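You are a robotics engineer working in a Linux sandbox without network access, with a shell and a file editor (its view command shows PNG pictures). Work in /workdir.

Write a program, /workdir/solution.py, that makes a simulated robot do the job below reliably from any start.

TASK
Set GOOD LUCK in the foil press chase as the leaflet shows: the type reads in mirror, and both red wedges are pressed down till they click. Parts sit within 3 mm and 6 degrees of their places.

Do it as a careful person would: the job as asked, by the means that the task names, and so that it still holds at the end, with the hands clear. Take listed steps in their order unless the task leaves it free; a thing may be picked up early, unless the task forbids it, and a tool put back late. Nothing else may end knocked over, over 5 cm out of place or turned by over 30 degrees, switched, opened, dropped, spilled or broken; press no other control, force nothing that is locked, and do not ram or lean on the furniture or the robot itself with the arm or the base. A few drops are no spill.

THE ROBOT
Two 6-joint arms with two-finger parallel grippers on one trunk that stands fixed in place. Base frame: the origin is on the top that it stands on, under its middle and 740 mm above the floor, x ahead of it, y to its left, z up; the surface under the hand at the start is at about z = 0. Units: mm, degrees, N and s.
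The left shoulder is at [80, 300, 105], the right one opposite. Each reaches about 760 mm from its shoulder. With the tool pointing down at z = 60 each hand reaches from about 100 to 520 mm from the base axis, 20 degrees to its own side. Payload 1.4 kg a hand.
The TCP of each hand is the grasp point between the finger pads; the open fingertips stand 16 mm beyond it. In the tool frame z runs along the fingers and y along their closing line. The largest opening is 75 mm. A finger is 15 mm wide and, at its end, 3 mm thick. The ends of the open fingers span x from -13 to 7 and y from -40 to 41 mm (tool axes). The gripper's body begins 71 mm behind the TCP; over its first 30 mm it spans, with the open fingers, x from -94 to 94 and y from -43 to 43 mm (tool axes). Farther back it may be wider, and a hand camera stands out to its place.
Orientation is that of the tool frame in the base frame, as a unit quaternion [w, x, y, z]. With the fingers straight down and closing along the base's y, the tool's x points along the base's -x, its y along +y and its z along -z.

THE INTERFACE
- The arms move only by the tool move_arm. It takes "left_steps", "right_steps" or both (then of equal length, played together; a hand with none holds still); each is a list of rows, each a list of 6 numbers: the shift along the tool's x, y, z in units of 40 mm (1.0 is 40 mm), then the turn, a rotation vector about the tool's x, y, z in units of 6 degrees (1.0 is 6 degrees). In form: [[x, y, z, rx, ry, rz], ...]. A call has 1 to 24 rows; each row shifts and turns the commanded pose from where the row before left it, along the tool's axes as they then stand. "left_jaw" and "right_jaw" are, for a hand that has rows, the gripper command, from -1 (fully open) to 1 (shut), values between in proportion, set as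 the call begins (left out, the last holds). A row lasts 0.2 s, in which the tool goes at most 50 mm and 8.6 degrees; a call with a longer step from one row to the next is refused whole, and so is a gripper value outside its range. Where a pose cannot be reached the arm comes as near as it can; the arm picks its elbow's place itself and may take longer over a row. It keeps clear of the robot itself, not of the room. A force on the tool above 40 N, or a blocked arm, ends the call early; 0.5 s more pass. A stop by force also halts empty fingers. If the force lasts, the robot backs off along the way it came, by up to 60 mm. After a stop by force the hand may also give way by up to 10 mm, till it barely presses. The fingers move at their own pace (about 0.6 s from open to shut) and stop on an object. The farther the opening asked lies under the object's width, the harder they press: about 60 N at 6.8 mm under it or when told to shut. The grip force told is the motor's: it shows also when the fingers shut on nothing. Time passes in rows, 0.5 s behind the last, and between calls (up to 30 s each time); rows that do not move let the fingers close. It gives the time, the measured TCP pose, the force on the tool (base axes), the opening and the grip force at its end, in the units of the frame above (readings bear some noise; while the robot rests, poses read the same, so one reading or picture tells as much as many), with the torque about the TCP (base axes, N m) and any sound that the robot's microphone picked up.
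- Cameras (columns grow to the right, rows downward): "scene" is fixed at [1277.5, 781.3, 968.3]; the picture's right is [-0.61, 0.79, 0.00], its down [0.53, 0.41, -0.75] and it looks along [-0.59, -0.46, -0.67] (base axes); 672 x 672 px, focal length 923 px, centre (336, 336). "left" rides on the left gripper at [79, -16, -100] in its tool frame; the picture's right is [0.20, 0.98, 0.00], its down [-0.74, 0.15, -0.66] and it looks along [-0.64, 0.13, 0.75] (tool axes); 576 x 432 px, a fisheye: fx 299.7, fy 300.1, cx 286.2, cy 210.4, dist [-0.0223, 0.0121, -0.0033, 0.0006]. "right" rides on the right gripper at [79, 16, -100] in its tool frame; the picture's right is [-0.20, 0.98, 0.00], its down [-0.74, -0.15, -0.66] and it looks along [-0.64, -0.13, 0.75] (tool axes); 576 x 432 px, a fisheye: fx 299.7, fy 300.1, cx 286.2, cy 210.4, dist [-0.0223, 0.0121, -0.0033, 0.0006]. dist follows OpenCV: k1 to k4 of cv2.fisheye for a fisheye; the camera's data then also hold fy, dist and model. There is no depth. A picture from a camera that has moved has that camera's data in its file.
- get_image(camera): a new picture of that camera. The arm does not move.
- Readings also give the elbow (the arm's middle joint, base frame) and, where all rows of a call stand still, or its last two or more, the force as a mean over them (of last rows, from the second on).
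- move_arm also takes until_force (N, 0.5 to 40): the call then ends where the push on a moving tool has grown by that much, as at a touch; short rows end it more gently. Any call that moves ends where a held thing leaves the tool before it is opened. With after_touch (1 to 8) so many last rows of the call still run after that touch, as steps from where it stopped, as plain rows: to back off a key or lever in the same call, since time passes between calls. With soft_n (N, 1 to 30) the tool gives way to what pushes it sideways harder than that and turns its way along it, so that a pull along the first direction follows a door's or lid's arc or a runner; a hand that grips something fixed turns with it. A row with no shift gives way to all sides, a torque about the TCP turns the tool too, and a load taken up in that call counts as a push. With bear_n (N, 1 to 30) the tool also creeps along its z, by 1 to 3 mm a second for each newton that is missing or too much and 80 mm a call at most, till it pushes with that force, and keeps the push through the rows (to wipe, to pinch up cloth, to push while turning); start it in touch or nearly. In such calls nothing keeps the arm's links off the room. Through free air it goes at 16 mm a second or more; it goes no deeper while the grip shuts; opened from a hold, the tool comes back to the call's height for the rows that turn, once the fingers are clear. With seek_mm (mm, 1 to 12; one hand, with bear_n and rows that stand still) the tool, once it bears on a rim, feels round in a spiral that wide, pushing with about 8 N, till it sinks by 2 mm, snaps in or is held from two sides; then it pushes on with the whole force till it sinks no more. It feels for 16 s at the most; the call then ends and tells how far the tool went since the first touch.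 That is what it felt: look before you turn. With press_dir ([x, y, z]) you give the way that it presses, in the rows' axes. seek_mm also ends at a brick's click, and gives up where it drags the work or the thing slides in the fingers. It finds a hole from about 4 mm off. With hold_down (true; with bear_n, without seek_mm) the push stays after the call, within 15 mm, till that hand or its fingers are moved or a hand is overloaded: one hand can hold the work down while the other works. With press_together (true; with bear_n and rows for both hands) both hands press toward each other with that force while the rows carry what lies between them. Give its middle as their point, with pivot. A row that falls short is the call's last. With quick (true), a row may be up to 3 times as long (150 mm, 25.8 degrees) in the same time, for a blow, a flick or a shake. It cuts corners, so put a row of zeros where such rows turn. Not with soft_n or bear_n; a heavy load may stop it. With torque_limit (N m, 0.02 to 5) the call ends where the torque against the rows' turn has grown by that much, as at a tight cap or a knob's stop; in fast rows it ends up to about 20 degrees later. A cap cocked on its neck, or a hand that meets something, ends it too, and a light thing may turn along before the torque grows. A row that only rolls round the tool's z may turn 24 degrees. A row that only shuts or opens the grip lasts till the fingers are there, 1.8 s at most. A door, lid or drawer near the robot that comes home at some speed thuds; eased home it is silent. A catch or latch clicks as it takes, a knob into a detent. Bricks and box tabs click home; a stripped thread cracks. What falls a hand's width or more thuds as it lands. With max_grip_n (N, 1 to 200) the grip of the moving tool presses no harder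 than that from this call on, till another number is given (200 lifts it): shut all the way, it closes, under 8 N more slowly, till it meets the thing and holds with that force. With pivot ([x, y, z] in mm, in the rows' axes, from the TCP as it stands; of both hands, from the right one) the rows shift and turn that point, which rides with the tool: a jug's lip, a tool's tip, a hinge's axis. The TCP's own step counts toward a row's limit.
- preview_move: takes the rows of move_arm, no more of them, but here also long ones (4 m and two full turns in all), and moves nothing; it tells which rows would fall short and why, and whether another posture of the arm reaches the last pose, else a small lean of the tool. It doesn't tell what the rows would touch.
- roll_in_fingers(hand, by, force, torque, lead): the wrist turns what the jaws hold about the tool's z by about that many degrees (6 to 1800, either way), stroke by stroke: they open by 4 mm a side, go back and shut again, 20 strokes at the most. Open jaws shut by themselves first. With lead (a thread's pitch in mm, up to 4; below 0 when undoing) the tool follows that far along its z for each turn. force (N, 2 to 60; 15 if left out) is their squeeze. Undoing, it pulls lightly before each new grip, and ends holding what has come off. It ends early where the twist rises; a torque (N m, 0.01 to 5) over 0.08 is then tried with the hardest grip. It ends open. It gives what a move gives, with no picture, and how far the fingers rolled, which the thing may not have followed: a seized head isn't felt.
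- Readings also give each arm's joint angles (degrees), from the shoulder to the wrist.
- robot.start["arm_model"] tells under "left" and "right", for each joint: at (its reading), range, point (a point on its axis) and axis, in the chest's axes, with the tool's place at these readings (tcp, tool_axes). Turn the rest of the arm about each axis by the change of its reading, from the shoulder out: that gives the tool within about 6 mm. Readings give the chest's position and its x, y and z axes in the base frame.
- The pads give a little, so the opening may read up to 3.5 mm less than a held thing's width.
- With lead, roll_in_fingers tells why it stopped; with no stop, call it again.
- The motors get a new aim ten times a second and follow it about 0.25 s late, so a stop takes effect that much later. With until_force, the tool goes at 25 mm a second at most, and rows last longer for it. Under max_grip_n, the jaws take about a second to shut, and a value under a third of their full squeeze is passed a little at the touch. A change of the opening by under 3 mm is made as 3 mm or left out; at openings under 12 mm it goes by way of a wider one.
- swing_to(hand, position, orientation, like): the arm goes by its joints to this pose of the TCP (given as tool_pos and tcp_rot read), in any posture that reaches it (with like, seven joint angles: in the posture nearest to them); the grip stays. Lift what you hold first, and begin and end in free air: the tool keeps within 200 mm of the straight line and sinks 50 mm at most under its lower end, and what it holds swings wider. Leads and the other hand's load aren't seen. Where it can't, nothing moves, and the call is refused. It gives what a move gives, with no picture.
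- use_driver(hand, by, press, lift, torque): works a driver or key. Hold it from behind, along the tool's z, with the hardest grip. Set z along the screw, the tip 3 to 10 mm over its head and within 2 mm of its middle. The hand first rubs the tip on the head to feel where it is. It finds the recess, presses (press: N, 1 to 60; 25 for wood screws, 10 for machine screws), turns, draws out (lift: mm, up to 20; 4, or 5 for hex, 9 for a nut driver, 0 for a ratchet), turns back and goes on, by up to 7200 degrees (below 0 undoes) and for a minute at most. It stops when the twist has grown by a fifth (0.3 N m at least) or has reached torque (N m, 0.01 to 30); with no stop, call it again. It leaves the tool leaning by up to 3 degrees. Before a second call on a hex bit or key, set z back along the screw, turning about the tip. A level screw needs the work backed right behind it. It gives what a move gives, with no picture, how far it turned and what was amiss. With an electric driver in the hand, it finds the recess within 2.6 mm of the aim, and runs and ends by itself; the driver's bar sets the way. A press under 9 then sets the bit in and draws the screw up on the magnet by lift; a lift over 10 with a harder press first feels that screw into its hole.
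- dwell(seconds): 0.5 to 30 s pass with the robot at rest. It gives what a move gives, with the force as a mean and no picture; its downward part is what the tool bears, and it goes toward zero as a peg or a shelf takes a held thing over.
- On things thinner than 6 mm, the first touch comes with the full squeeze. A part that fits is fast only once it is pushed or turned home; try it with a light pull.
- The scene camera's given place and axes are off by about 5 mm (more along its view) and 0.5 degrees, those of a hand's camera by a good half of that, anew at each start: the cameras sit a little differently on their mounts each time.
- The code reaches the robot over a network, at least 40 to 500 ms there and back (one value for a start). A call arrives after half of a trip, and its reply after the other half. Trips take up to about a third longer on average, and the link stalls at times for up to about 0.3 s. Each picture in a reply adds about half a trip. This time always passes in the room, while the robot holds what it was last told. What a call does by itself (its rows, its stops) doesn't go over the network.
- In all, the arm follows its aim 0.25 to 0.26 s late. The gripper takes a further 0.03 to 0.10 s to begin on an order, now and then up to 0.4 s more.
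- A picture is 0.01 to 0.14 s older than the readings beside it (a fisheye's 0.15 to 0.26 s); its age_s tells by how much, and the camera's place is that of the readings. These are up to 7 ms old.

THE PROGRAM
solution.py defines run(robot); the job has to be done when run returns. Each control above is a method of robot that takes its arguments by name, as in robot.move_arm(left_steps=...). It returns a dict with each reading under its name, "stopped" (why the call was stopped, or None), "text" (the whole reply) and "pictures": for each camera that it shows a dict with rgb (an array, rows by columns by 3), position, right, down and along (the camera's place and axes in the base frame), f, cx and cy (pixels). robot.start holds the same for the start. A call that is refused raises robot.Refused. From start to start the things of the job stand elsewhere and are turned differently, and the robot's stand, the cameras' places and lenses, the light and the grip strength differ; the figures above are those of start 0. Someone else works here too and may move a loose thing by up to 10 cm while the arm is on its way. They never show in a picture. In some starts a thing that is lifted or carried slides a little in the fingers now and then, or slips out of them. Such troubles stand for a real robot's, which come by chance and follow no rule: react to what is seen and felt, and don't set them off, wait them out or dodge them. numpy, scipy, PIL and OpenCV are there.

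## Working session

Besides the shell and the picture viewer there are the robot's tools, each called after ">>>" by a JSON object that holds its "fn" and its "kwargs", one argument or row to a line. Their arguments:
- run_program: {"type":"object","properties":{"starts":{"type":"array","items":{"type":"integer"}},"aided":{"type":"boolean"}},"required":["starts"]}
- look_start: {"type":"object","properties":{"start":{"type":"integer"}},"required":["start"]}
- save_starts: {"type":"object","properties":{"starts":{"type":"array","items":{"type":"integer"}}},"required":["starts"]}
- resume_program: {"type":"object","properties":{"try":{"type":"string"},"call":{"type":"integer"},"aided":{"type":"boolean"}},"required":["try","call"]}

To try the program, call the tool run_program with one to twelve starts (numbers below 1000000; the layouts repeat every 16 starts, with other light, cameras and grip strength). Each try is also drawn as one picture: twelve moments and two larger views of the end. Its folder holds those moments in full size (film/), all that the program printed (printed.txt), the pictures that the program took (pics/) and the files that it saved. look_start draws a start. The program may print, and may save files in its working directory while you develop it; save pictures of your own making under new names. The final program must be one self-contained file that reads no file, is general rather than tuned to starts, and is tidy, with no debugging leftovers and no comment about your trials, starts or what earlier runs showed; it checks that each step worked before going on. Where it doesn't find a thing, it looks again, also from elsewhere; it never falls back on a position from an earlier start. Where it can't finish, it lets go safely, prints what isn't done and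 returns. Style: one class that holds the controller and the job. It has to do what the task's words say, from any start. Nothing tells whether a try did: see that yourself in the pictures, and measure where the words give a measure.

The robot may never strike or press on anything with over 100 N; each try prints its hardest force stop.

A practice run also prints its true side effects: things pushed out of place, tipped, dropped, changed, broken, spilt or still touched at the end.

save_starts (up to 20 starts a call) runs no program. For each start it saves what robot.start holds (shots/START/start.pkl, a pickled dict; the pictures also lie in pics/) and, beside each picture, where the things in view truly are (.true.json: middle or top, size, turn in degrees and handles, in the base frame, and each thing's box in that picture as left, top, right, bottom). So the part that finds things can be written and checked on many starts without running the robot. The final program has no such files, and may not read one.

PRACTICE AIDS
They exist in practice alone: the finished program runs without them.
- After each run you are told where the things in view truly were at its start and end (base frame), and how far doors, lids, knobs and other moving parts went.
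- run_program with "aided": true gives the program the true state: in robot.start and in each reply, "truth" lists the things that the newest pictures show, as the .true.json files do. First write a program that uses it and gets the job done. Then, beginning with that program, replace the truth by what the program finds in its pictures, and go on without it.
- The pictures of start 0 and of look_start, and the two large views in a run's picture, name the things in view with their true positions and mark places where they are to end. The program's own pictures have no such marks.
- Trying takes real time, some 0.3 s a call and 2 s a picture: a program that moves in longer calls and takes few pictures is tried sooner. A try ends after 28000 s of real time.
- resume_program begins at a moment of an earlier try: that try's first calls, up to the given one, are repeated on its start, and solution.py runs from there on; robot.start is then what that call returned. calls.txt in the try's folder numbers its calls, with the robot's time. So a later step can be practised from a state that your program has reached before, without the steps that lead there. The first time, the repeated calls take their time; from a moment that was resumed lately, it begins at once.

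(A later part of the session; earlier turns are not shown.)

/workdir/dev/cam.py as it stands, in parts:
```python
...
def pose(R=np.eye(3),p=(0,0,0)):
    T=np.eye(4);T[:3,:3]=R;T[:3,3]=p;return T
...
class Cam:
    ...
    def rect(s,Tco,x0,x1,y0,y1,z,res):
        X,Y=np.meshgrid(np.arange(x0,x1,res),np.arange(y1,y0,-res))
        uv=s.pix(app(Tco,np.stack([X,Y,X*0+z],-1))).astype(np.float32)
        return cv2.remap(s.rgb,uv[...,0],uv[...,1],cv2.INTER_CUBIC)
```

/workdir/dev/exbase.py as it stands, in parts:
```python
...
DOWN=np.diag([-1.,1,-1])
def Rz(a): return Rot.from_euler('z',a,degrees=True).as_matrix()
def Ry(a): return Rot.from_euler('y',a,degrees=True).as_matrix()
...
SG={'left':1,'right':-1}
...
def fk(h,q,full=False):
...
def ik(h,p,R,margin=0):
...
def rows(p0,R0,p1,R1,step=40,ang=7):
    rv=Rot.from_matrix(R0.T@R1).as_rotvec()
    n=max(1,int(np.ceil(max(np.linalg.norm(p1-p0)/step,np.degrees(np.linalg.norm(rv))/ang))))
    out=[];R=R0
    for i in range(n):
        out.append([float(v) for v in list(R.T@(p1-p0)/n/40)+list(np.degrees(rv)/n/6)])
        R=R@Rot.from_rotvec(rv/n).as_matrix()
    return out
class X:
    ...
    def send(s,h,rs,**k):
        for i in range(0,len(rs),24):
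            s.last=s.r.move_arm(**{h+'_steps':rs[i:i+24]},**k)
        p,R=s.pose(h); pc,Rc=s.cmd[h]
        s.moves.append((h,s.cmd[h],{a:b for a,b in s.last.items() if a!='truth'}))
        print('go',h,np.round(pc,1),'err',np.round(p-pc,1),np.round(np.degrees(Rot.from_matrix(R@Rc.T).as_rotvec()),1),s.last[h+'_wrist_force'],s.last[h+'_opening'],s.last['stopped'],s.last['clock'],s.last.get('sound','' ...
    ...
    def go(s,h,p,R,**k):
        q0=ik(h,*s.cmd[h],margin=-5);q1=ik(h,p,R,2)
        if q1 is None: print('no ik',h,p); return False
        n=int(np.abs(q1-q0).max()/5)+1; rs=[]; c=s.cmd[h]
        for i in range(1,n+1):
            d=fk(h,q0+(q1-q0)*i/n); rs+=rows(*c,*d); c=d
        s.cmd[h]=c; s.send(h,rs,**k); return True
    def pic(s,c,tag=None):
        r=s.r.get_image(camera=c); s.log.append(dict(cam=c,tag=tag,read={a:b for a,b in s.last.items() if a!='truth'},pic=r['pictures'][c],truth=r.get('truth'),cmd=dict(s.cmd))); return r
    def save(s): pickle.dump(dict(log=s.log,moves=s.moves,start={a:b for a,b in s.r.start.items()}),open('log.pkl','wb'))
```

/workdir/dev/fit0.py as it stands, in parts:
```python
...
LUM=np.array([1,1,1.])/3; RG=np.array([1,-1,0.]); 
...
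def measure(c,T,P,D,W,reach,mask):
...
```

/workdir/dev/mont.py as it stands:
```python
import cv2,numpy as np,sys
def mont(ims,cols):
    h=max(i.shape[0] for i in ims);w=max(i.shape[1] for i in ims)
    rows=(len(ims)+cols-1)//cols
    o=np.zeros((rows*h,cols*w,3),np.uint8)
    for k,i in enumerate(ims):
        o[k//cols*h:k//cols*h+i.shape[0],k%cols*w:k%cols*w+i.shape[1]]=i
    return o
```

View /workdir/dev/m0.png

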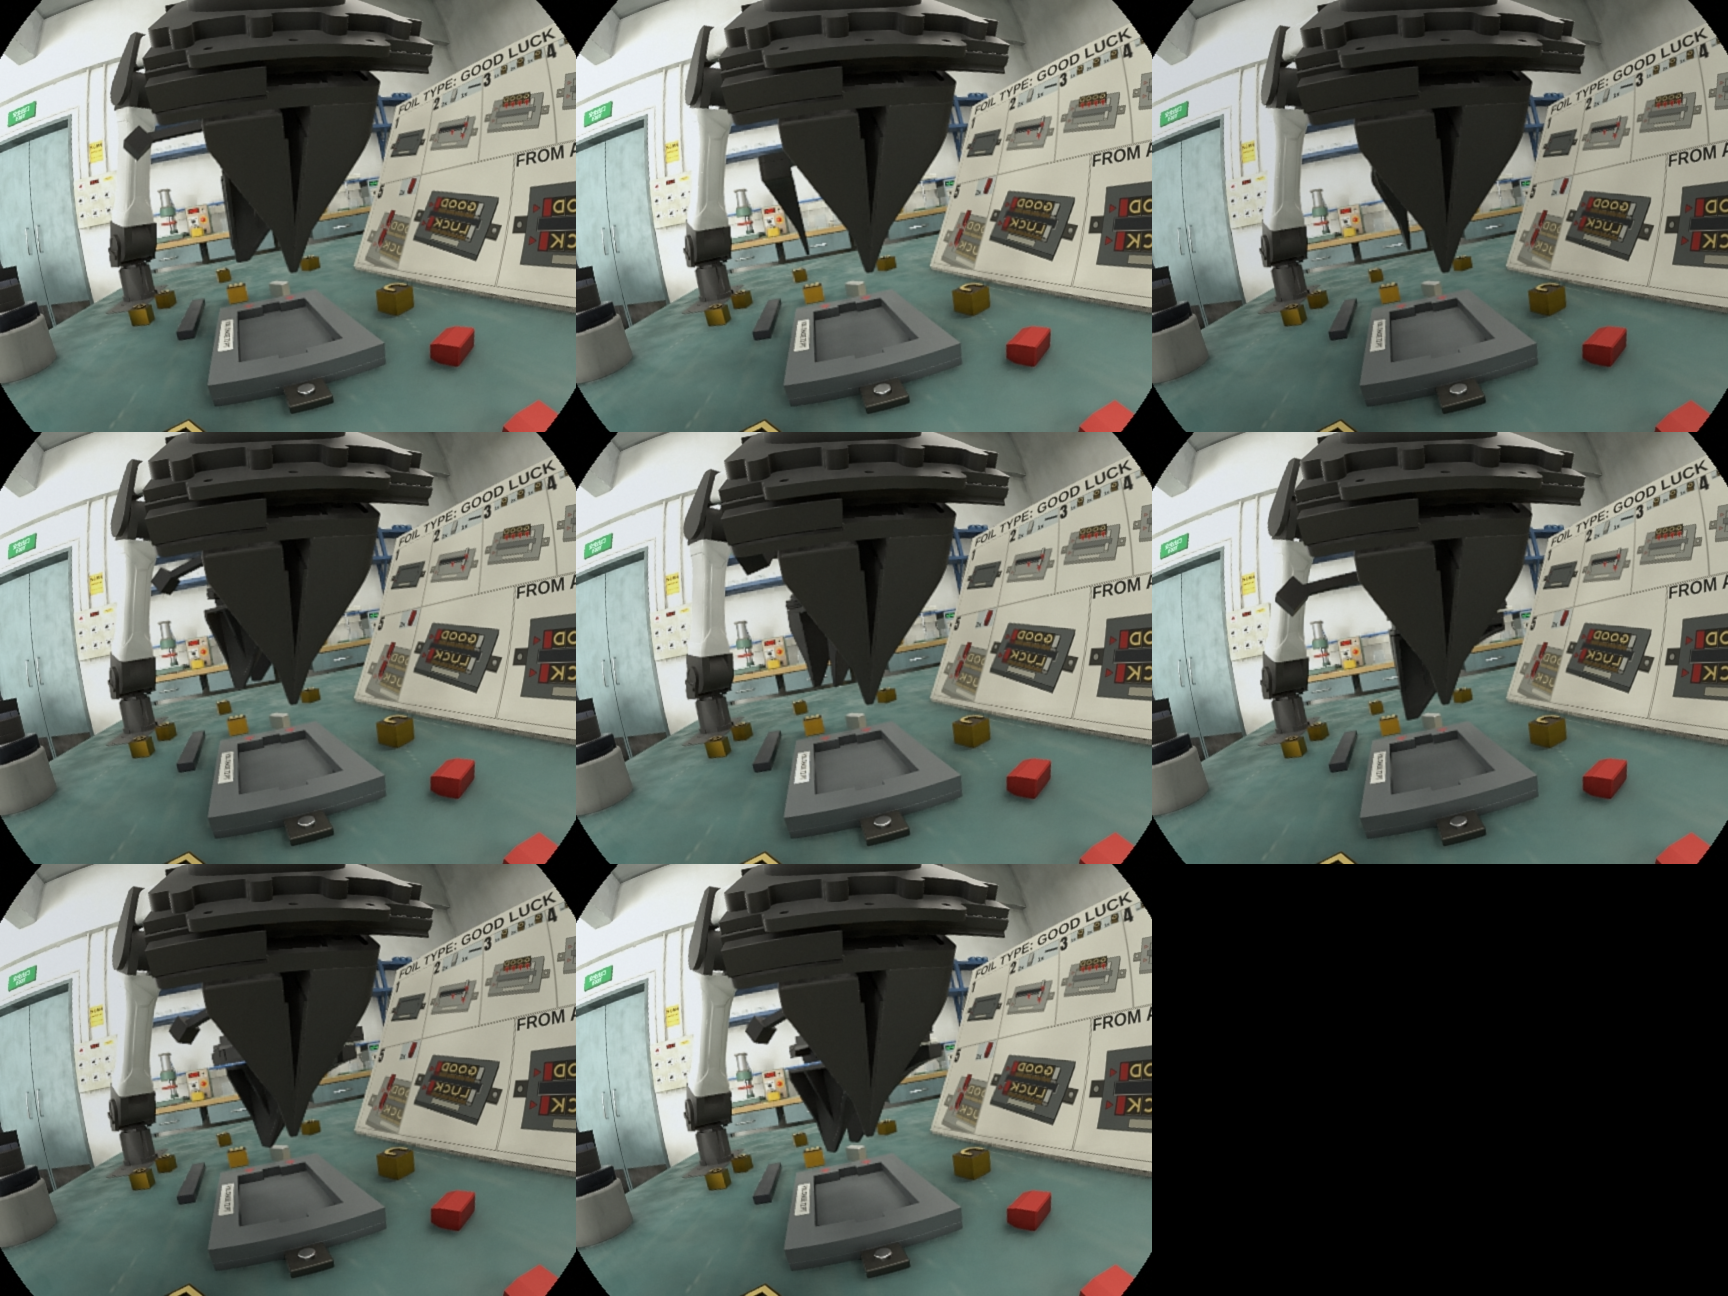

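```bash
cd /workdir; cp dev/exbase.py solution.py; cat >> solution.py <<'E'
def run(robot):
    x=X(robot)
    x.go('right',[300,-230,130],Rz(60)@Ry(-35)@DOWN)
    x.go('right',[290,-130,160],Rz(90)@Ry(-72)@DOWN)
    for yaw,jaw,p in ((0,-1,[270,30,60]),(0,.33,[270,30,60]),(-90,-1,[290,30,60]),(-90,.33,[290,30,60]),(-45,.33,[270,30,60]),(45,.33,[270,40,60]),(0,1,[270,0,50]),(-90,1,[290,0,50]),(75,.33,[290,70,50])):
        x.go('left',p,Rz(yaw)@DOWN,left_jaw=jaw); x.send('left',[[0]*6]*3); x.pic('right','side'); x.pic('left','side');x.pic('scene','side')
    x.save()
E
```

```text
(no output)
```

>>> {"fn": "run_program", "kwargs": {
  "starts": [12]
}}

```text
start 12: the program ran to its end; ended at 48 s after 48 calls; force stops 0; side effects: none; picture: runs/006_start12/film.png
truly, at the start (base frame, mm): line spacing bar middle [194.0, 108.0, 5.0], turned -89.0 degrees; end spacer middle [258.0, -254.0, 10.0], turned 103.0 degrees; letter g type block middle [123.0, 125.0, 12.0], turned 86.0 degrees; letter o type block middle [380.0, 276.0, 12.0], turned -63.0 degrees; letter o type block middle [336.0, -297.0, 12.0], turned 175.0 degrees; letter d type block middle [226.0, -138.0, 12.0], turned 38.0 degrees; end spacer middle [305.0, 143.0, 10.0], turned 33.0 degrees; letter l type block middle [226.0, -210.0, 12.0], turned -44.0 degrees; letter u type block middle [392.0, -2.0, 12.0], turned -164.0 degrees; letter c type block middle [139.0, 198.0, 12.0], turned -12.0 degrees; letter k type block middle [223.0, 328.0, 12.0], turned -169.0 degrees; locking wedge middle [378.0, -102.0, 7.0], turned 116.0 degrees; locking wedge middle [352.0, -193.0, 7.0], turned 171.0 degrees; letter t type block middle [310.0, -220.0, 12.0], turned -94.0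 degrees; letter e type block middle [250.0, 160.0, 12.0], turned -90.0 degrees; leaflet middle [554.0, 3.0, 133.0], turned -83.0 degrees
truly, at the end (base frame, mm): line spacing bar middle [194.0, 108.0, 5.0], turned -89.0 degrees; end spacer middle [258.0, -254.0, 10.0], turned 103.0 degrees; letter g type block middle [123.0, 125.0, 12.0], turned 86.0 degrees; letter o type block middle [380.0, 276.0, 12.0], turned -63.0 degrees; letter d type block middle [226.0, -138.0, 12.0], turned 38.0 degrees; end spacer middle [305.0, 143.0, 10.0], turned 33.0 degrees; letter l type block middle [226.0, -210.0, 12.0], turned -44.0 degrees; letter u type block middle [392.0, -2.0, 12.0], turned -164.0 degrees; letter c type block middle [139.0, 198.0, 12.0], turned -12.0 degrees; letter k type block middle [223.0, 328.0, 12.0], turned -169.0 degrees; locking wedge middle [378.0, -102.0, 7.0], turned 116.0 degrees; locking wedge middle [352.0, -193.0, 7.0], turned 171.0 degrees; letter e type block middle [250.0, 160.0, 12.0], turned -90.0 degrees; letter t type block middle [310.0, -220.0, 12.0], turned -94.0 degrees; leaflet middle [554.0, 3.0, 133.0], turned -83.0 degrees
go right [ 300. -230.  130.] err [-0.3 -1.9 -1. ] [-0.1  0.5 -0.4] [3.4, 0.5, 2.3] 75.0 None 3.6 
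go right [ 290. -130.  160.] err [ 0.5 -0.3 -1.4] [-0.2  0.3 -0.2] [1.8, -1.9, 0.6] 75.0 None 6.0 
go left [270.  30.  60.] err [-1.4 -0.7 -0.8] [-0.2  0.9 -0.2] [1.1, -1.2, 0.5] 75.0 None 8.6 
go left [270.  30.  60.] err [-1.6 -0.4 -1.1] [-0.2  1.  -0.2] [1.2, -0.2, -0.2] 75.0 None 9.7 
go left [270.  30.  60.] err [-1.3  0.4 -1.2] [-0.   0.3  0.1] [0.6, 0.1, -0.3] 25.3 None 11.3 
go left [270.  30.  60.] err [-1.3  0.4 -1.2] [-0.   0.3 -0. ] [0.0, -1.2, -0.8] 25.3 None 12.4 
go left [290.  30.  60.] err [0.5 0.4 0.7] [-0.2 -0.1  0.5] [1.9, -0.6, -0.1] 75.0 None 16.9 
go left [290.  30.  60.] err [0.7 0.4 0.6] [-0.2 -0.1  0.3] [0.2, 1.1, -0.9] 75.0 None 18.1 
go left [290.  30.  60.] err [0.2 0.1 0.3] [0.  0.  0.1] [-2.0, 2.3, -0.3] 24.9 None 19.4 
go left [290.  30.  60.] err [0.3 0.1 0.4] [ 0.  -0.2  0.1] [-1.0, 1.6, -0.7] 24.9 None 20.6 
go left [270.  30.  60.] err [-0.  -1.1 -0.9] [-0. -0. -0.] [-0.1, -0.3, -0.3] 24.9 None 23.3 
go left [270.  30.  60.] err [-0.  -1.  -0.9] [-0. -0. -0.] [-0.1, 0.3, 0.2] 24.9 None 24.5 
go left [270.  40.  60.] err [ 0.   0.2 -0.5] [ 0.2  0.1 -0.1] [2.5, -3.1, 0.4] 24.9 None 28.8 
go left [270.  40.  60.] err [-0.3  0.2 -0.6] [ 0.2  0.2 -0.2] [0.3, -0.6, 0.0] 24.9 None 30.0 
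go left [270.   0.  50.] err [0.9 1.4 1.3] [-0.3 -0.2  0.3] [-3.2, 4.4, -1.7] 0.0 None 32.5 
go left [270.   0.  50.] err [0.8 1.4 1.3] [-0.2 -0.2  0.3] [-0.7, 0.8, 0.0] 0.0 None 33.7 
go left [290.  -0.  50.] err [-0.5  2.   1.4] [-0.3 -0.2  3.3] [-1.9, 0.4, -0.1] 0.0 None 38.0 
go left [290.  -0.  50.] err [-0.9  1.6  1.4] [-0.3 -0.2  3.2] [-0.3, 1.8, -0.6] 0.0 None 39.2 
go left [290.  70.  50.] err [-5.9  0.3 -1.7] [0.  0.2 2.5] [-1.6, -0.4, 0.1] 25.1 None 46.7 
go left [290.  70.  50.] err [-5.9  0.3 -1.7] [0.1 0.1 2.5] [0.4, -0.7, 0.1] 25.1 None 47.9
```

```bash
cd /workdir; python3 -c "
import sys;sys.path.insert(0,'dev')
from mont import *
import pickle
L=pickle.load(open('runs/006_start12/log.pkl','rb'))['log']
ims=[cv2.rotate(l['pic']['rgb'][:,:,::-1],cv2.ROTATE_180) for l in L if l['tag']=='side' and l['cam']=='right']
ims=[(255*(i/255.)**.6).astype(np.uint8) for i in ims]
cv2.imwrite('dev/m0.png',mont(ims,3))
"
```

```text
(no output)
```

View /workdir/dev/m0.png

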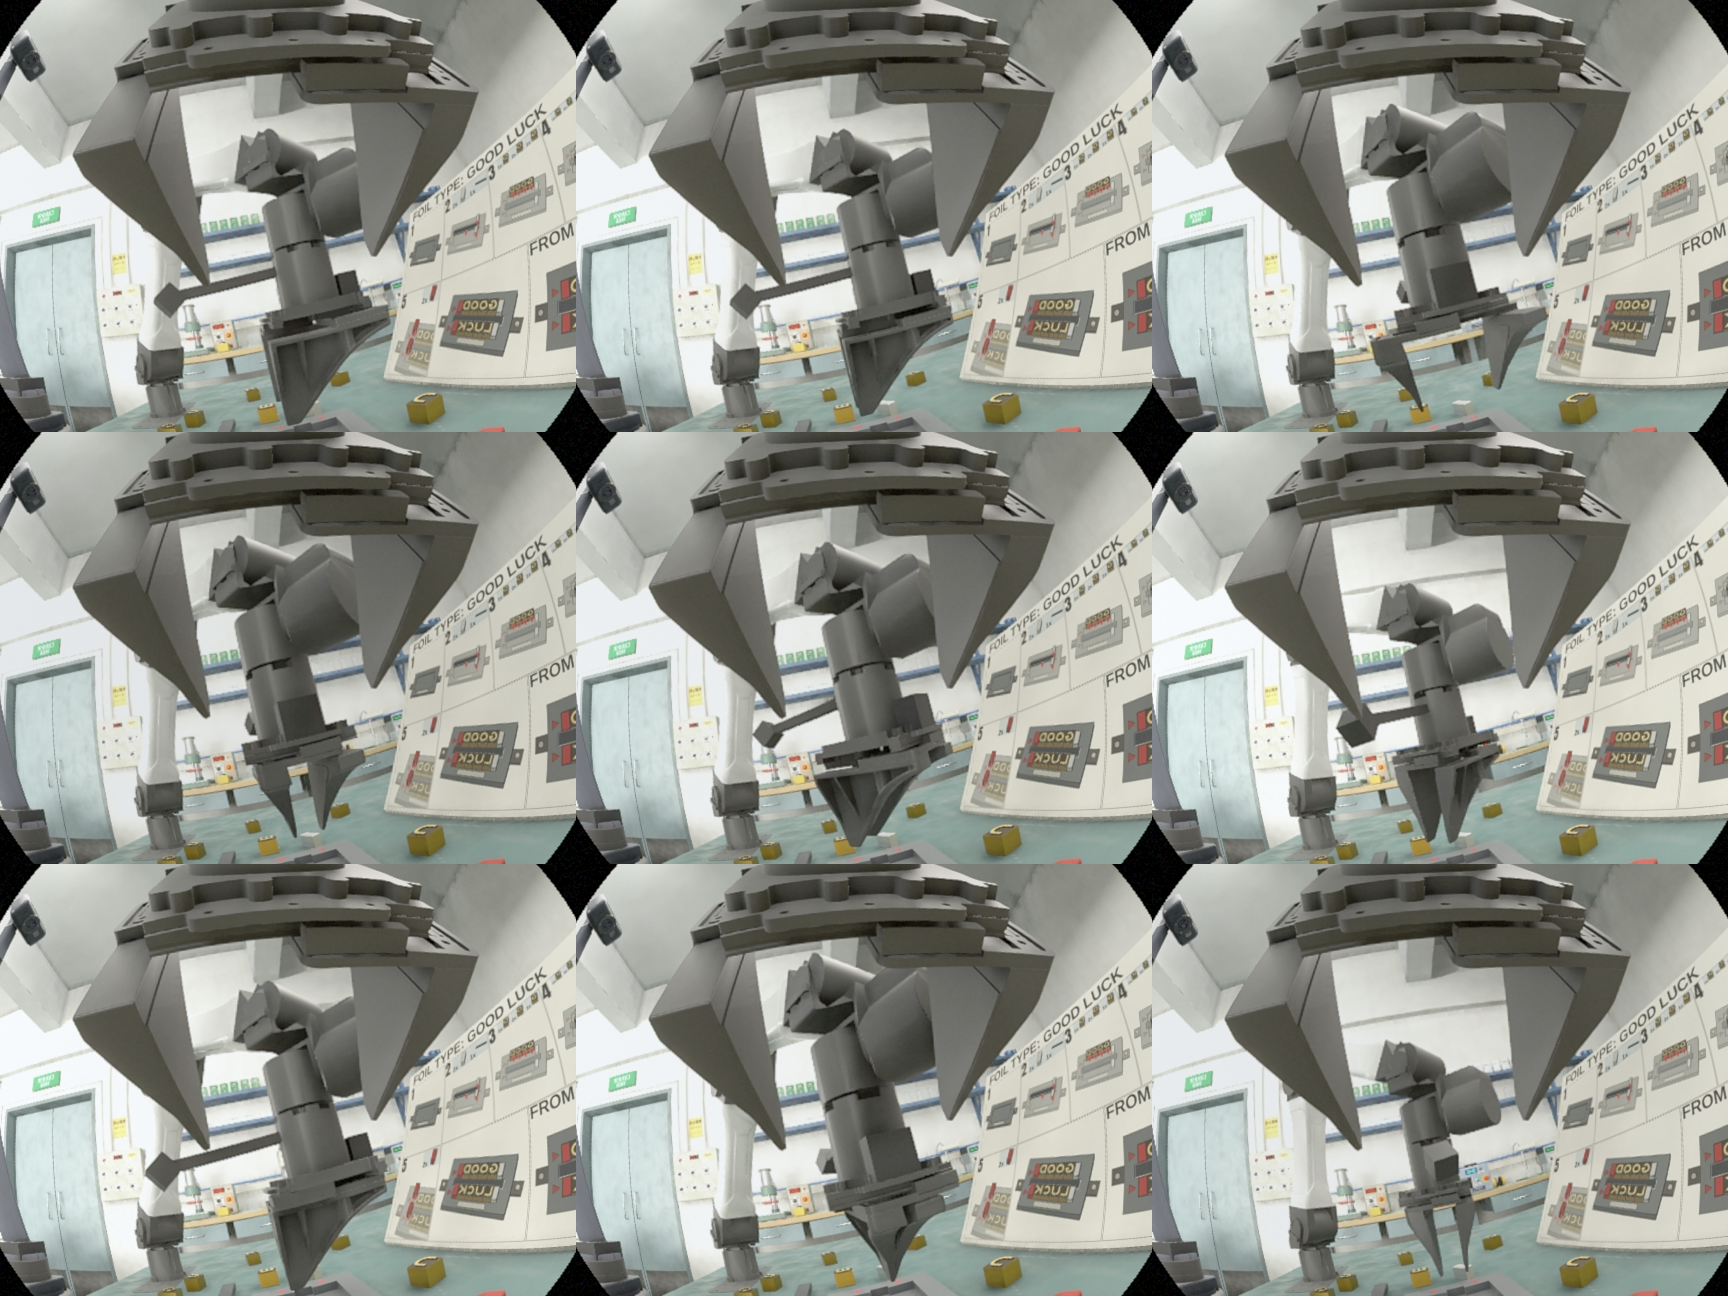

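```bash
cd /workdir; cat > dev/side.py <<'E'
from fit0 import *
MT={'left':ex([78.76,-16.54,-99.96,-34.28,-27.98,74.74]),'right':ex([79.33,16.49,-99.04,-29.46,-36.21,96.85])}
W={'left':[-0.96,-0.14,1.4,1.9,2.83,3.96,0.73,-0.17,-3.84,0.19,0.08,-0.09],'right':[1.43,-0.19,1.02,-0.87,1.67,2.23,1.25,6.18,1.71,0.13,0.05,0.06]}
def tool(h,r):
    q=np.array(r[h+'_joint angles'])[[0,1,3,4,5,6]];p,R=fk(h,q+W[h][:6]);return pose(R,p)
if __name__=='__main__':
  L=pickle.load(open('runs/006_start12/log.pkl','rb'))['log']
  ims=[]
  for i,plane,off in ((18,'x',0),(0,'x',-37.5),(9,'y',0),(24,'y',0)):
    l=L[i];c=Cam(l['pic']);Tc=tool('right',l['read'])@MT['right']@ex(W['right'][6:]);Tt=tool('left',l['read'])
    Pl=pose(np.array([[1,0,0],[0,0,-1],[0,1,0]]).T) if plane=='x' else pose(np.array([[0,1,0],[0,0,-1],[-1,0,0]]).T)
    res=.3;im=c.rect(inv(Tc)@Tt@Pl,-115,105,-30,170,off,res)[:,:,::-1];im=(255*(im/255.)**.55).astype(np.uint8).copy()
    for x in range(-100,101,20):
        for y in range(-20,170,20): cv2.drawMarker(im,(int((x+115)/res),int((170-y)/res)),(0,0,255) if x==0 or y==0 else (0,255,255),cv2.MARKER_CROSS,7)
    ims.append(im)
  cv2.imwrite('dev/m0.png',mont(ims,2))
E
python3 dev/side.py
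```

```text
(no output)
```

View /workdir/dev/m0.png

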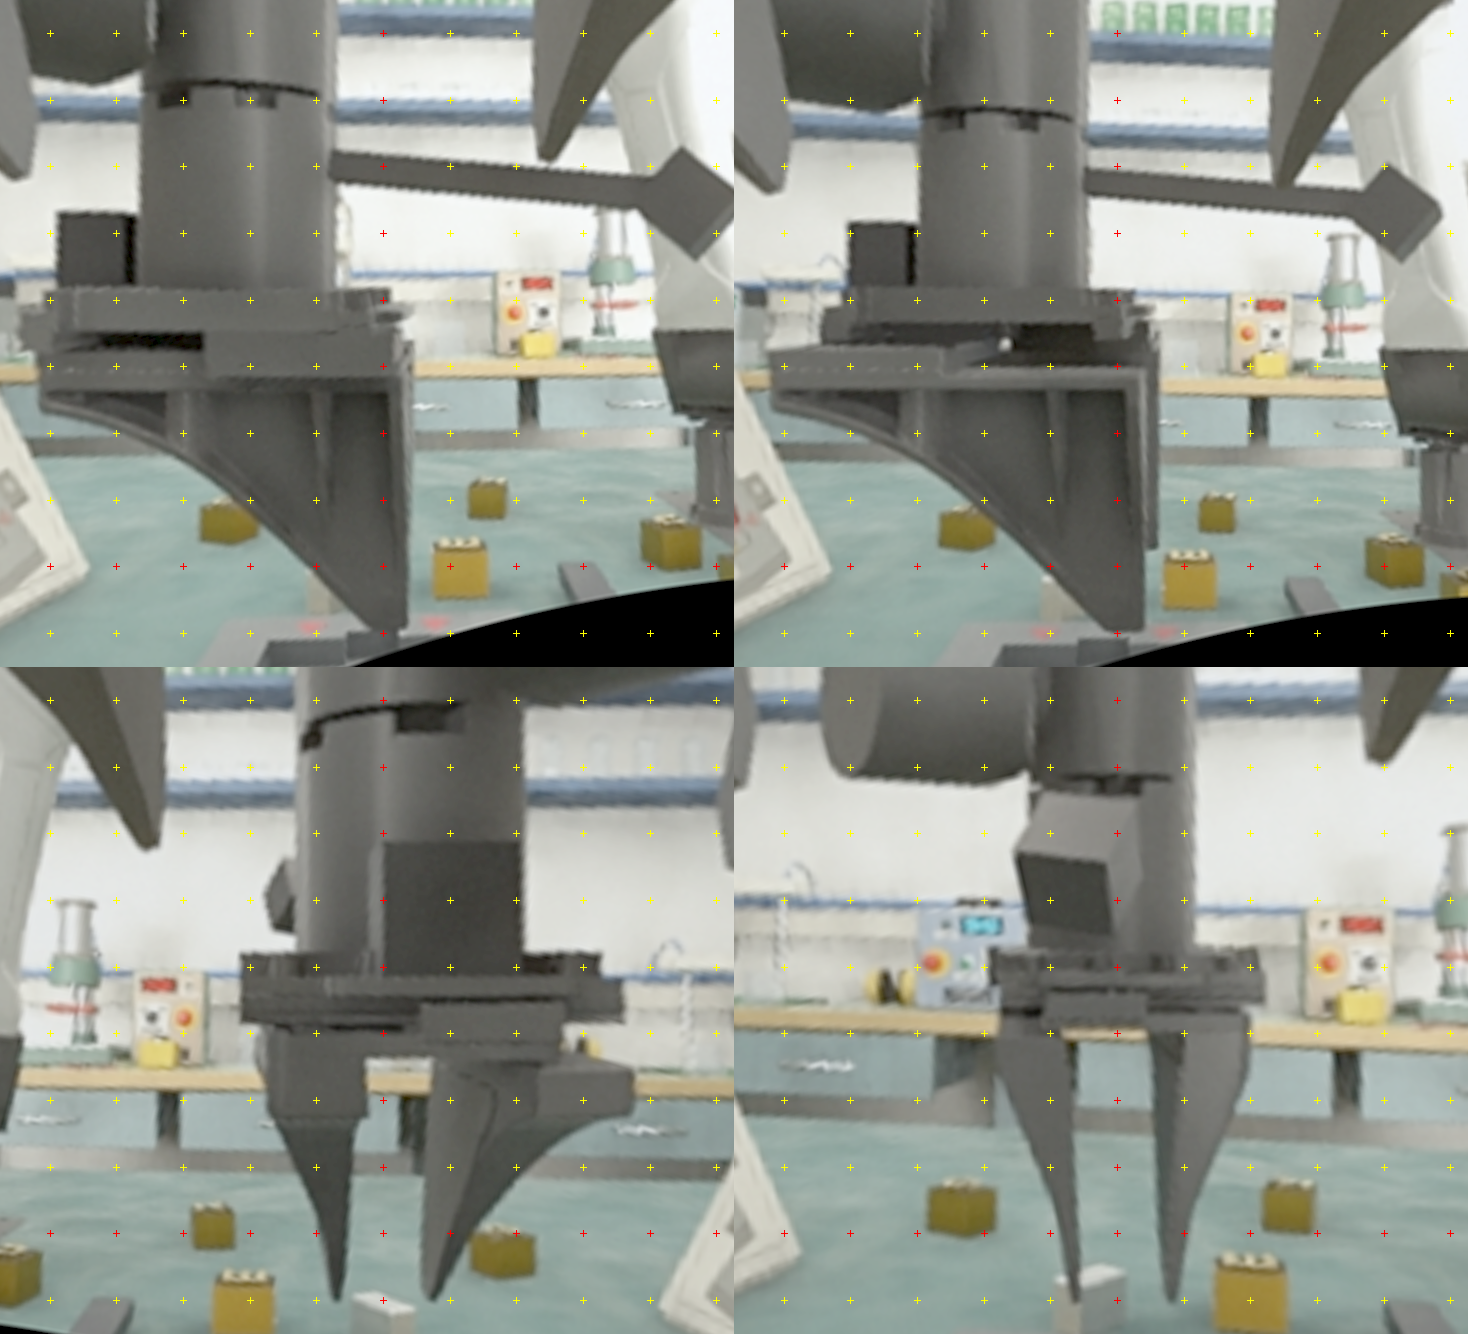

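```bash
cd /workdir
python3 -c "
import sys;sys.path.insert(0,'dev')
from side import *
L=pickle.load(open('runs/004_start12/log.pkl','rb'))['log']
ims=[]
for i in (43,51):
    l=L[i];c=Cam(l['pic']);o=l['read']['left_opening']/2;T=inv(MT['left']@ex(W['left'][6:]))
    x0,y0,s=(70,140,4) if i==43 else (140,140,4)
    im=cv2.resize((255*(c.rgb[y0:y0+220,x0:x0+(400 if i==43 else 280),::-1]/255.)**.6).astype(np.uint8),None,fx=s,fy=s,interpolation=cv2.INTER_CUBIC)
    for sg in (1,-1):
        for P in ([(7,0,16),(7,0,0),(7,0,-20),(7,0,-40),(7,0,-56)],[(7,2,16),(7,7,-3),(7,14,-23),(7,22,-48)],[(-3,0,16),(-20,0,-3),(-40,0,-21),(-60,0,-35),(-80,0,-45),(-102,0,-50)]):
            P=np.array(P,float);P[:,1]=sg*(P[:,1]+o)
            for u in c.pix(app(T,P)): cv2.circle(im,tuple(((u-[x0,y0]+.5)*s).astype(int)),3,(0,0,255),-1)
    ims.append(im)
cv2.imwrite('dev/m0.png',mont(ims,1))
"
```

```text
(no output)
```

View /workdir/dev/m0.png

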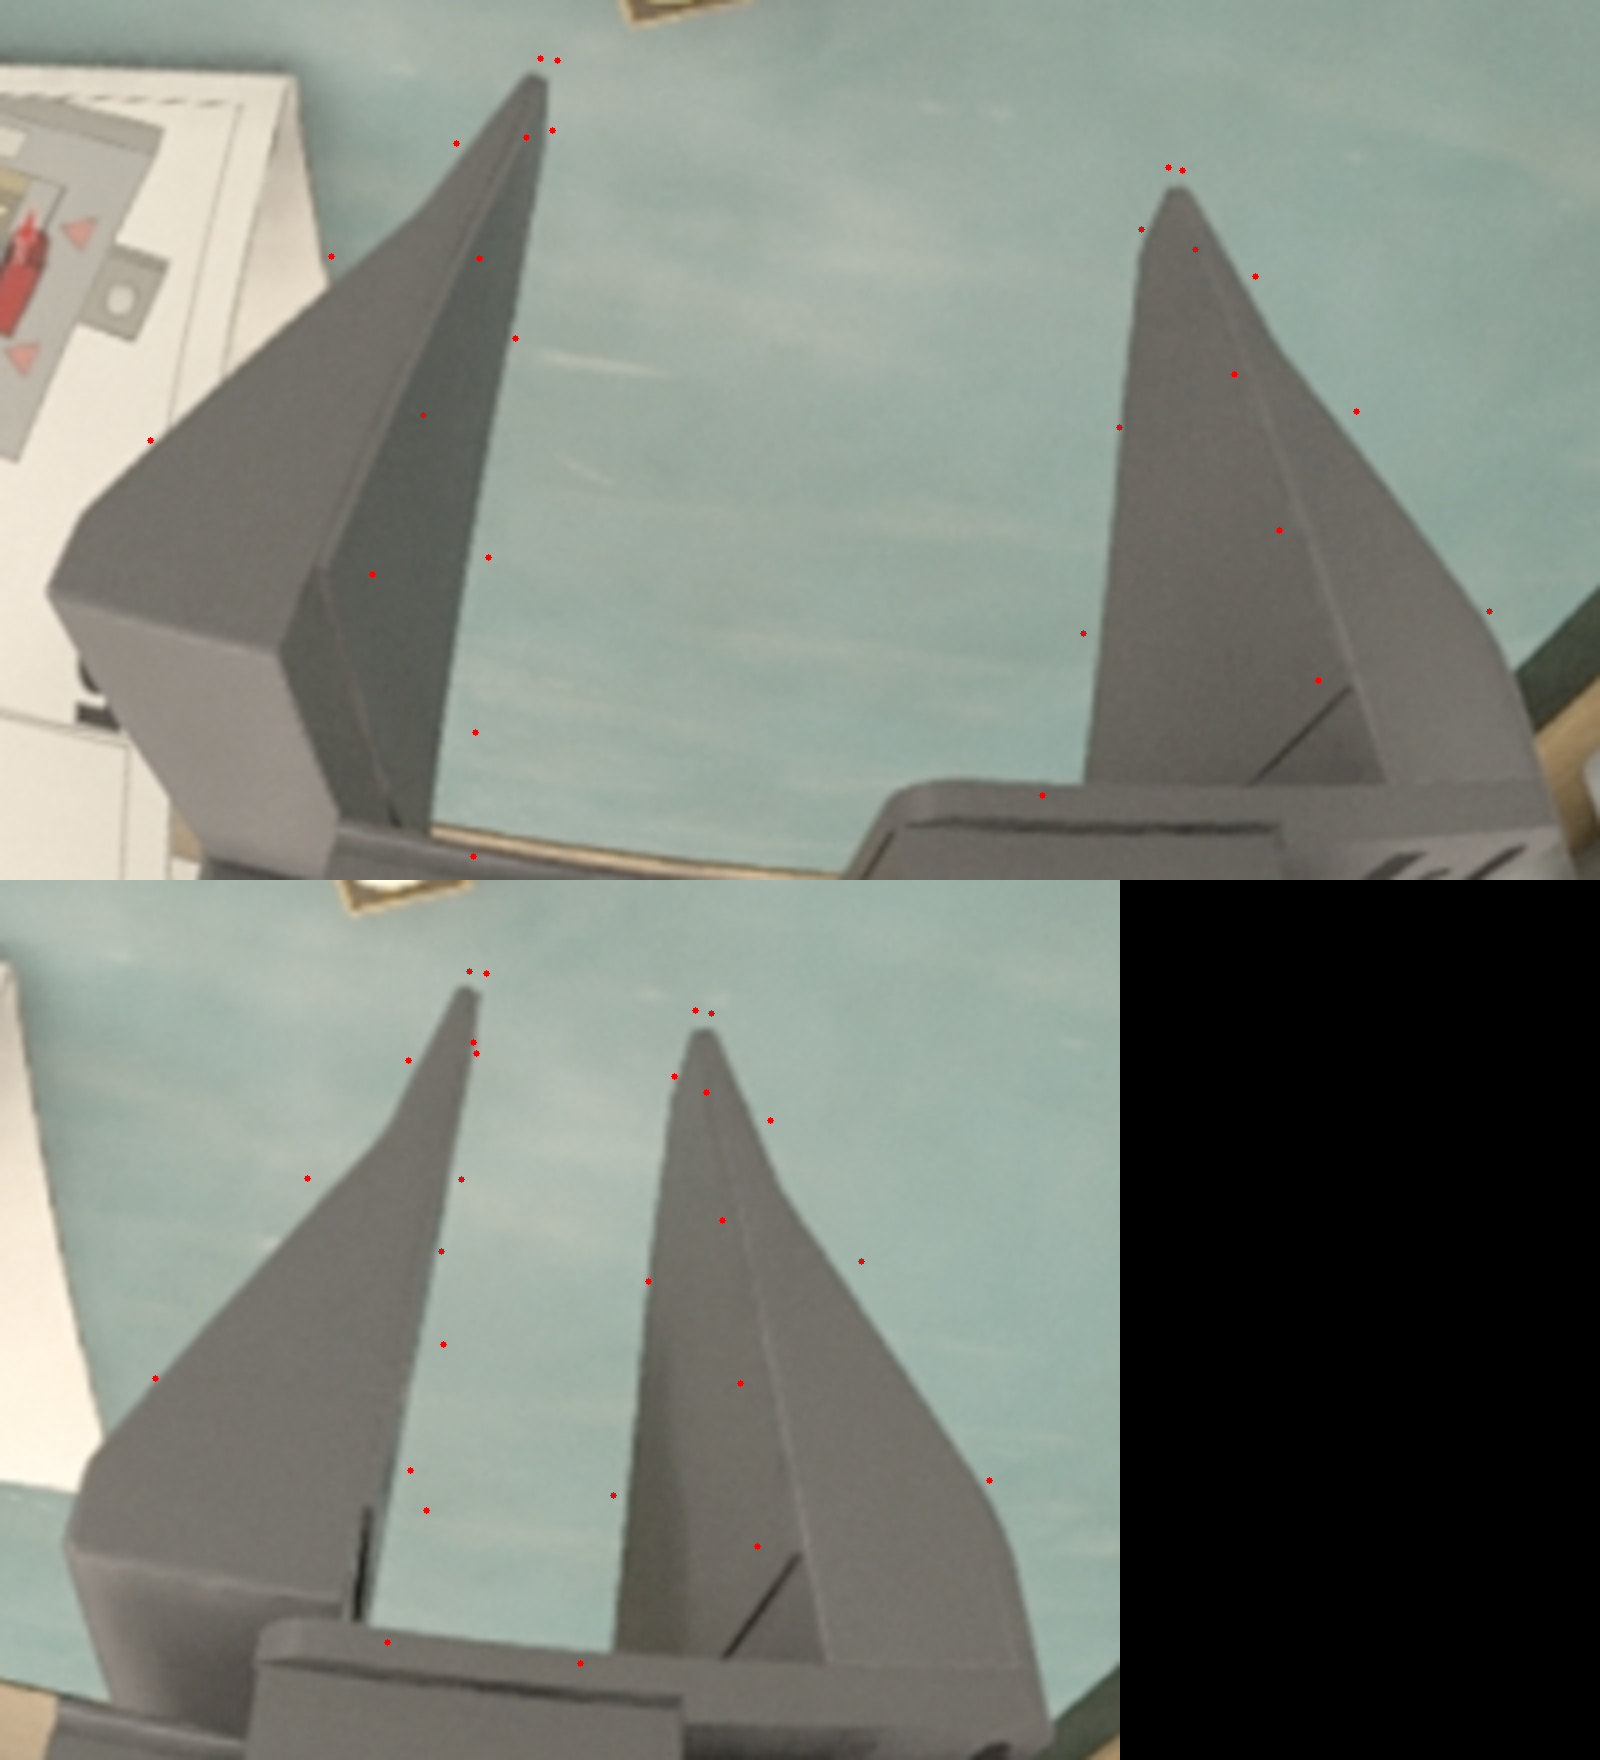

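```bash
cd /workdir; cat > dev/fing.py <<'E'
from fit0 import *
MT={'left':ex([78.8,-16.45,-99.95,-34.3,-27.97,74.73]),'right':ex([78.8,16.45,-99.95,-29.5,-36.3,96.82])}
F0=dict(xa=7,za=15.5,yb=2,xc=-3,yk=6,zk=-9,yu=21,xd=-60,yd=3,xu=7,y0=0)
def fedges(d,o):
    g=type('o',(),d);E=[]
    for s in (1,-1):
        p=lambda x,y,z:(x,s*(y+o/2+g.y0),z)
        A,B,C,K,U,D=p(g.xa,0,g.za),p(g.xa,g.yb,g.za),p(g.xc,0,g.za),p((g.xa+g.xu)/2,g.yk,g.zk),p(g.xu,g.yu,-45),p(g.xd,g.yd,-35)
        for a,b,n in ((U,K,10),(K,B,8),(B,A,2),(A,C,3),(C,D,12)): E.append((a,b,n) if s>0 else (b,a,n))
    P=[];Dd=[]
    for a,b,n in E:
        a=np.array(a);b=np.array(b);t=.12+.76*(np.arange(n)+.5)/n;P.append(a+t[:,None]*(b-a));Dd.append(np.tile((b-a)/np.linalg.norm(b-a),(n,1)))
    return np.vstack(P),np.vstack(Dd)
V=[]
for st in range(16):
    s=pickle.load(open(f'shots/{st}/start.pkl','rb'))
    for h in SG: V.append((st,h,Cam(s['pictures'][h]),75.))
for l in pickle.load(open('runs/004_start12/log.pkl','rb'))['log']:
    if l['tag']=='jaw' and l['read'][l['cam']+'_opening']>10: V.append((12,l['cam'],Cam(l['pic']),l['read'][l['cam']+'_opening']))
keys=list(F0);ids=sorted({v[:2] for v in V});M={k:np.zeros(6) for k in ids};d=dict(F0);mask=np.full((432,576),255,np.uint8)
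for it,reach in enumerate((14,10,6,4,3,2,2)):
    O=[]
    for st,h,c,o in V:
        P,D=fedges(d,o);T=inv(MT[h]@ex(M[st,h]))
        ok,uv,n,b=measure(c,T,P,D,np.tile(LUM,(len(P),1))*(-1),reach,mask);O.append((ok,uv,n))
    def f(v):
        dd=dict(zip(keys,v)) if it>1 else d;m=v[len(keys):].reshape(-1,6);r=[]
        for (st,h,c,o),(ok,uv,n) in zip(V,O):
            P,_=fedges(dd,o);r.append(((c.pix(app(inv(MT[h]@ex(m[ids.index((st,h))])),P))-uv)*n).sum(1)[ok])
        r=np.concatenate(r);s=reach/6;f.r=r
        return np.r_[np.sign(r)*np.sqrt(np.log1p((r/s)**2))*1.5,(m/[2,2,2,.3,.3,.3]).ravel(),(v[:len(keys)]-list(F0.values()))/[1,1,3,3,5,5,5,10,5,2,1]]
    r=least_squares(f,np.r_[list(d.values()),np.ravel(list(M.values()))],max_nfev=8)
    if it>1: d=dict(zip(keys,r.x))
    M=dict(zip(ids,r.x[len(keys):].reshape(-1,6)));f(r.x);print({k:round(float(v),2) for k,v in d.items()},np.median(abs(f.r)),len(f.r))
A=np.array(list(M.values()));print(A.mean(0),A.std(0));print(M[12,'left'],M[12,'right'])
E
time python3 dev/fing.py
```

```text
{'xa': 7.0, 'za': 15.5, 'yb': 2.0, 'xc': -3.0, 'yk': 6.0, 'zk': -9.0, 'yu': 21.0, 'xd': -60.0, 'yd': 3.0, 'xu': 7.0, 'y0': 0.0} 0.5404207665260641 3194
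{'xa': 7.0, 'za': 15.5, 'yb': 2.0, 'xc': -3.0, 'yk': 6.0, 'zk': -9.0, 'yu': 21.0, 'xd': -60.0, 'yd': 3.0, 'xu': 7.0, 'y0': 0.0} 0.5199119125853122 3211
{'xa': 6.08, 'za': 15.1, 'yb': 2.93, 'xc': -7.45, 'yk': 7.61, 'zk': -11.42, 'yu': 21.71, 'xd': -48.96, 'yd': 2.19, 'xu': 6.06, 'y0': -0.2} 0.10883230705580826 3204
{'xa': 6.06, 'za': 15.03, 'yb': 2.93, 'xc': -7.36, 'yk': 7.69, 'zk': -11.69, 'yu': 21.67, 'xd': -49.78, 'yd': 2.14, 'xu': 6.04, 'y0': -0.17} 0.09850358233426365 3202
{'xa': 6.04, 'za': 15.13, 'yb': 2.92, 'xc': -7.43, 'yk': 7.67, 'zk': -11.65, 'yu': 21.63, 'xd': -49.84, 'yd': 2.13, 'xu': 6.07, 'y0': -0.15} 0.09209881815752956 3196
{'xa': 6.02, 'za': 15.26, 'yb': 2.91, 'xc': -7.54, 'yk': 7.64, 'zk': -11.61, 'yu': 21.57, 'xd': -49.92, 'yd': 2.12, 'xu': 6.11, 'y0': -0.11} 0.08578456883300103 3173
{'xa': 6.02, 'za': 15.26, 'yb': 2.91, 'xc': -7.55, 'yk': 7.64, 'zk': -11.62, 'yu': 21.56, 'xd': -49.92, 'yd': 2.12, 'xu': 6.12, 'y0': -0.1} 0.08557882945532225 3171
[ 0.3  -0.23 -0.16  0.08  0.11  0.  ] [1.73 1.86 3.89 0.19 0.13 0.15]
[ 1.   -1.65 -1.85  0.01 -0.   -0.08] [ 0.11  3.45  4.69  0.22  0.15 -0.  ]
real	2m7.807s
user	2m18.266s
sys	0m0.335s
```

```bash
cd /workdir
cp dev/exbase.py solution.py; cat >> solution.py <<'E'
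def run(robot):
    x=X(robot)
    T=robot.start['truth']
    for h in ('left','right'):
        s=SG[h]
        x.go(h,[300,200*s,100],Rz(-20*s)@DOWN)
        for t in sorted(T,key=lambda t:t['centre'][0]):
            c=np.array(t['centre'])
            if t['name']=='leaflet' or c[1]*s<-5 or (h=='right' and c[1]>-5): continue
            az=np.degrees(np.arctan2(c[1]-300*s,c[0]-60)); n=0
            for roll in (-95,0,95,-50,50):
                for lean in (12,0,-15,-30):
                    R=Rz(az+roll)@Ry(lean)@DOWN
                    cam=Rz(az+roll)@np.array([-25,0,0]) if lean>-10 else Rz(az+roll)@np.array([-20,0,0])
                    p=np.array([c[0],c[1],55])+R@[-25,0,0]
                    if ik(h,p,R,5) is None or (p+R@[-105,0,0])[0]>470: continue
                    r=robot.preview_move(**{h+'_steps':rows(*x.cmd[h],p,R,4000,700)})
                    x.go(h,p,R); x.pic(h,t['name']); n+=1
                    if np.linalg.norm(x.pose(h)[0]-p)>4: x.cmd[h]=x.pose(h)
                    break
                if n==3: break
        x.go(h,[300,200*s,100],Rz(-20*s)@DOWN)
        x.go(h,[250,430*s,110],Rz(35*s)@DOWN)
    x.save()
E
```

```text
(no output)
```

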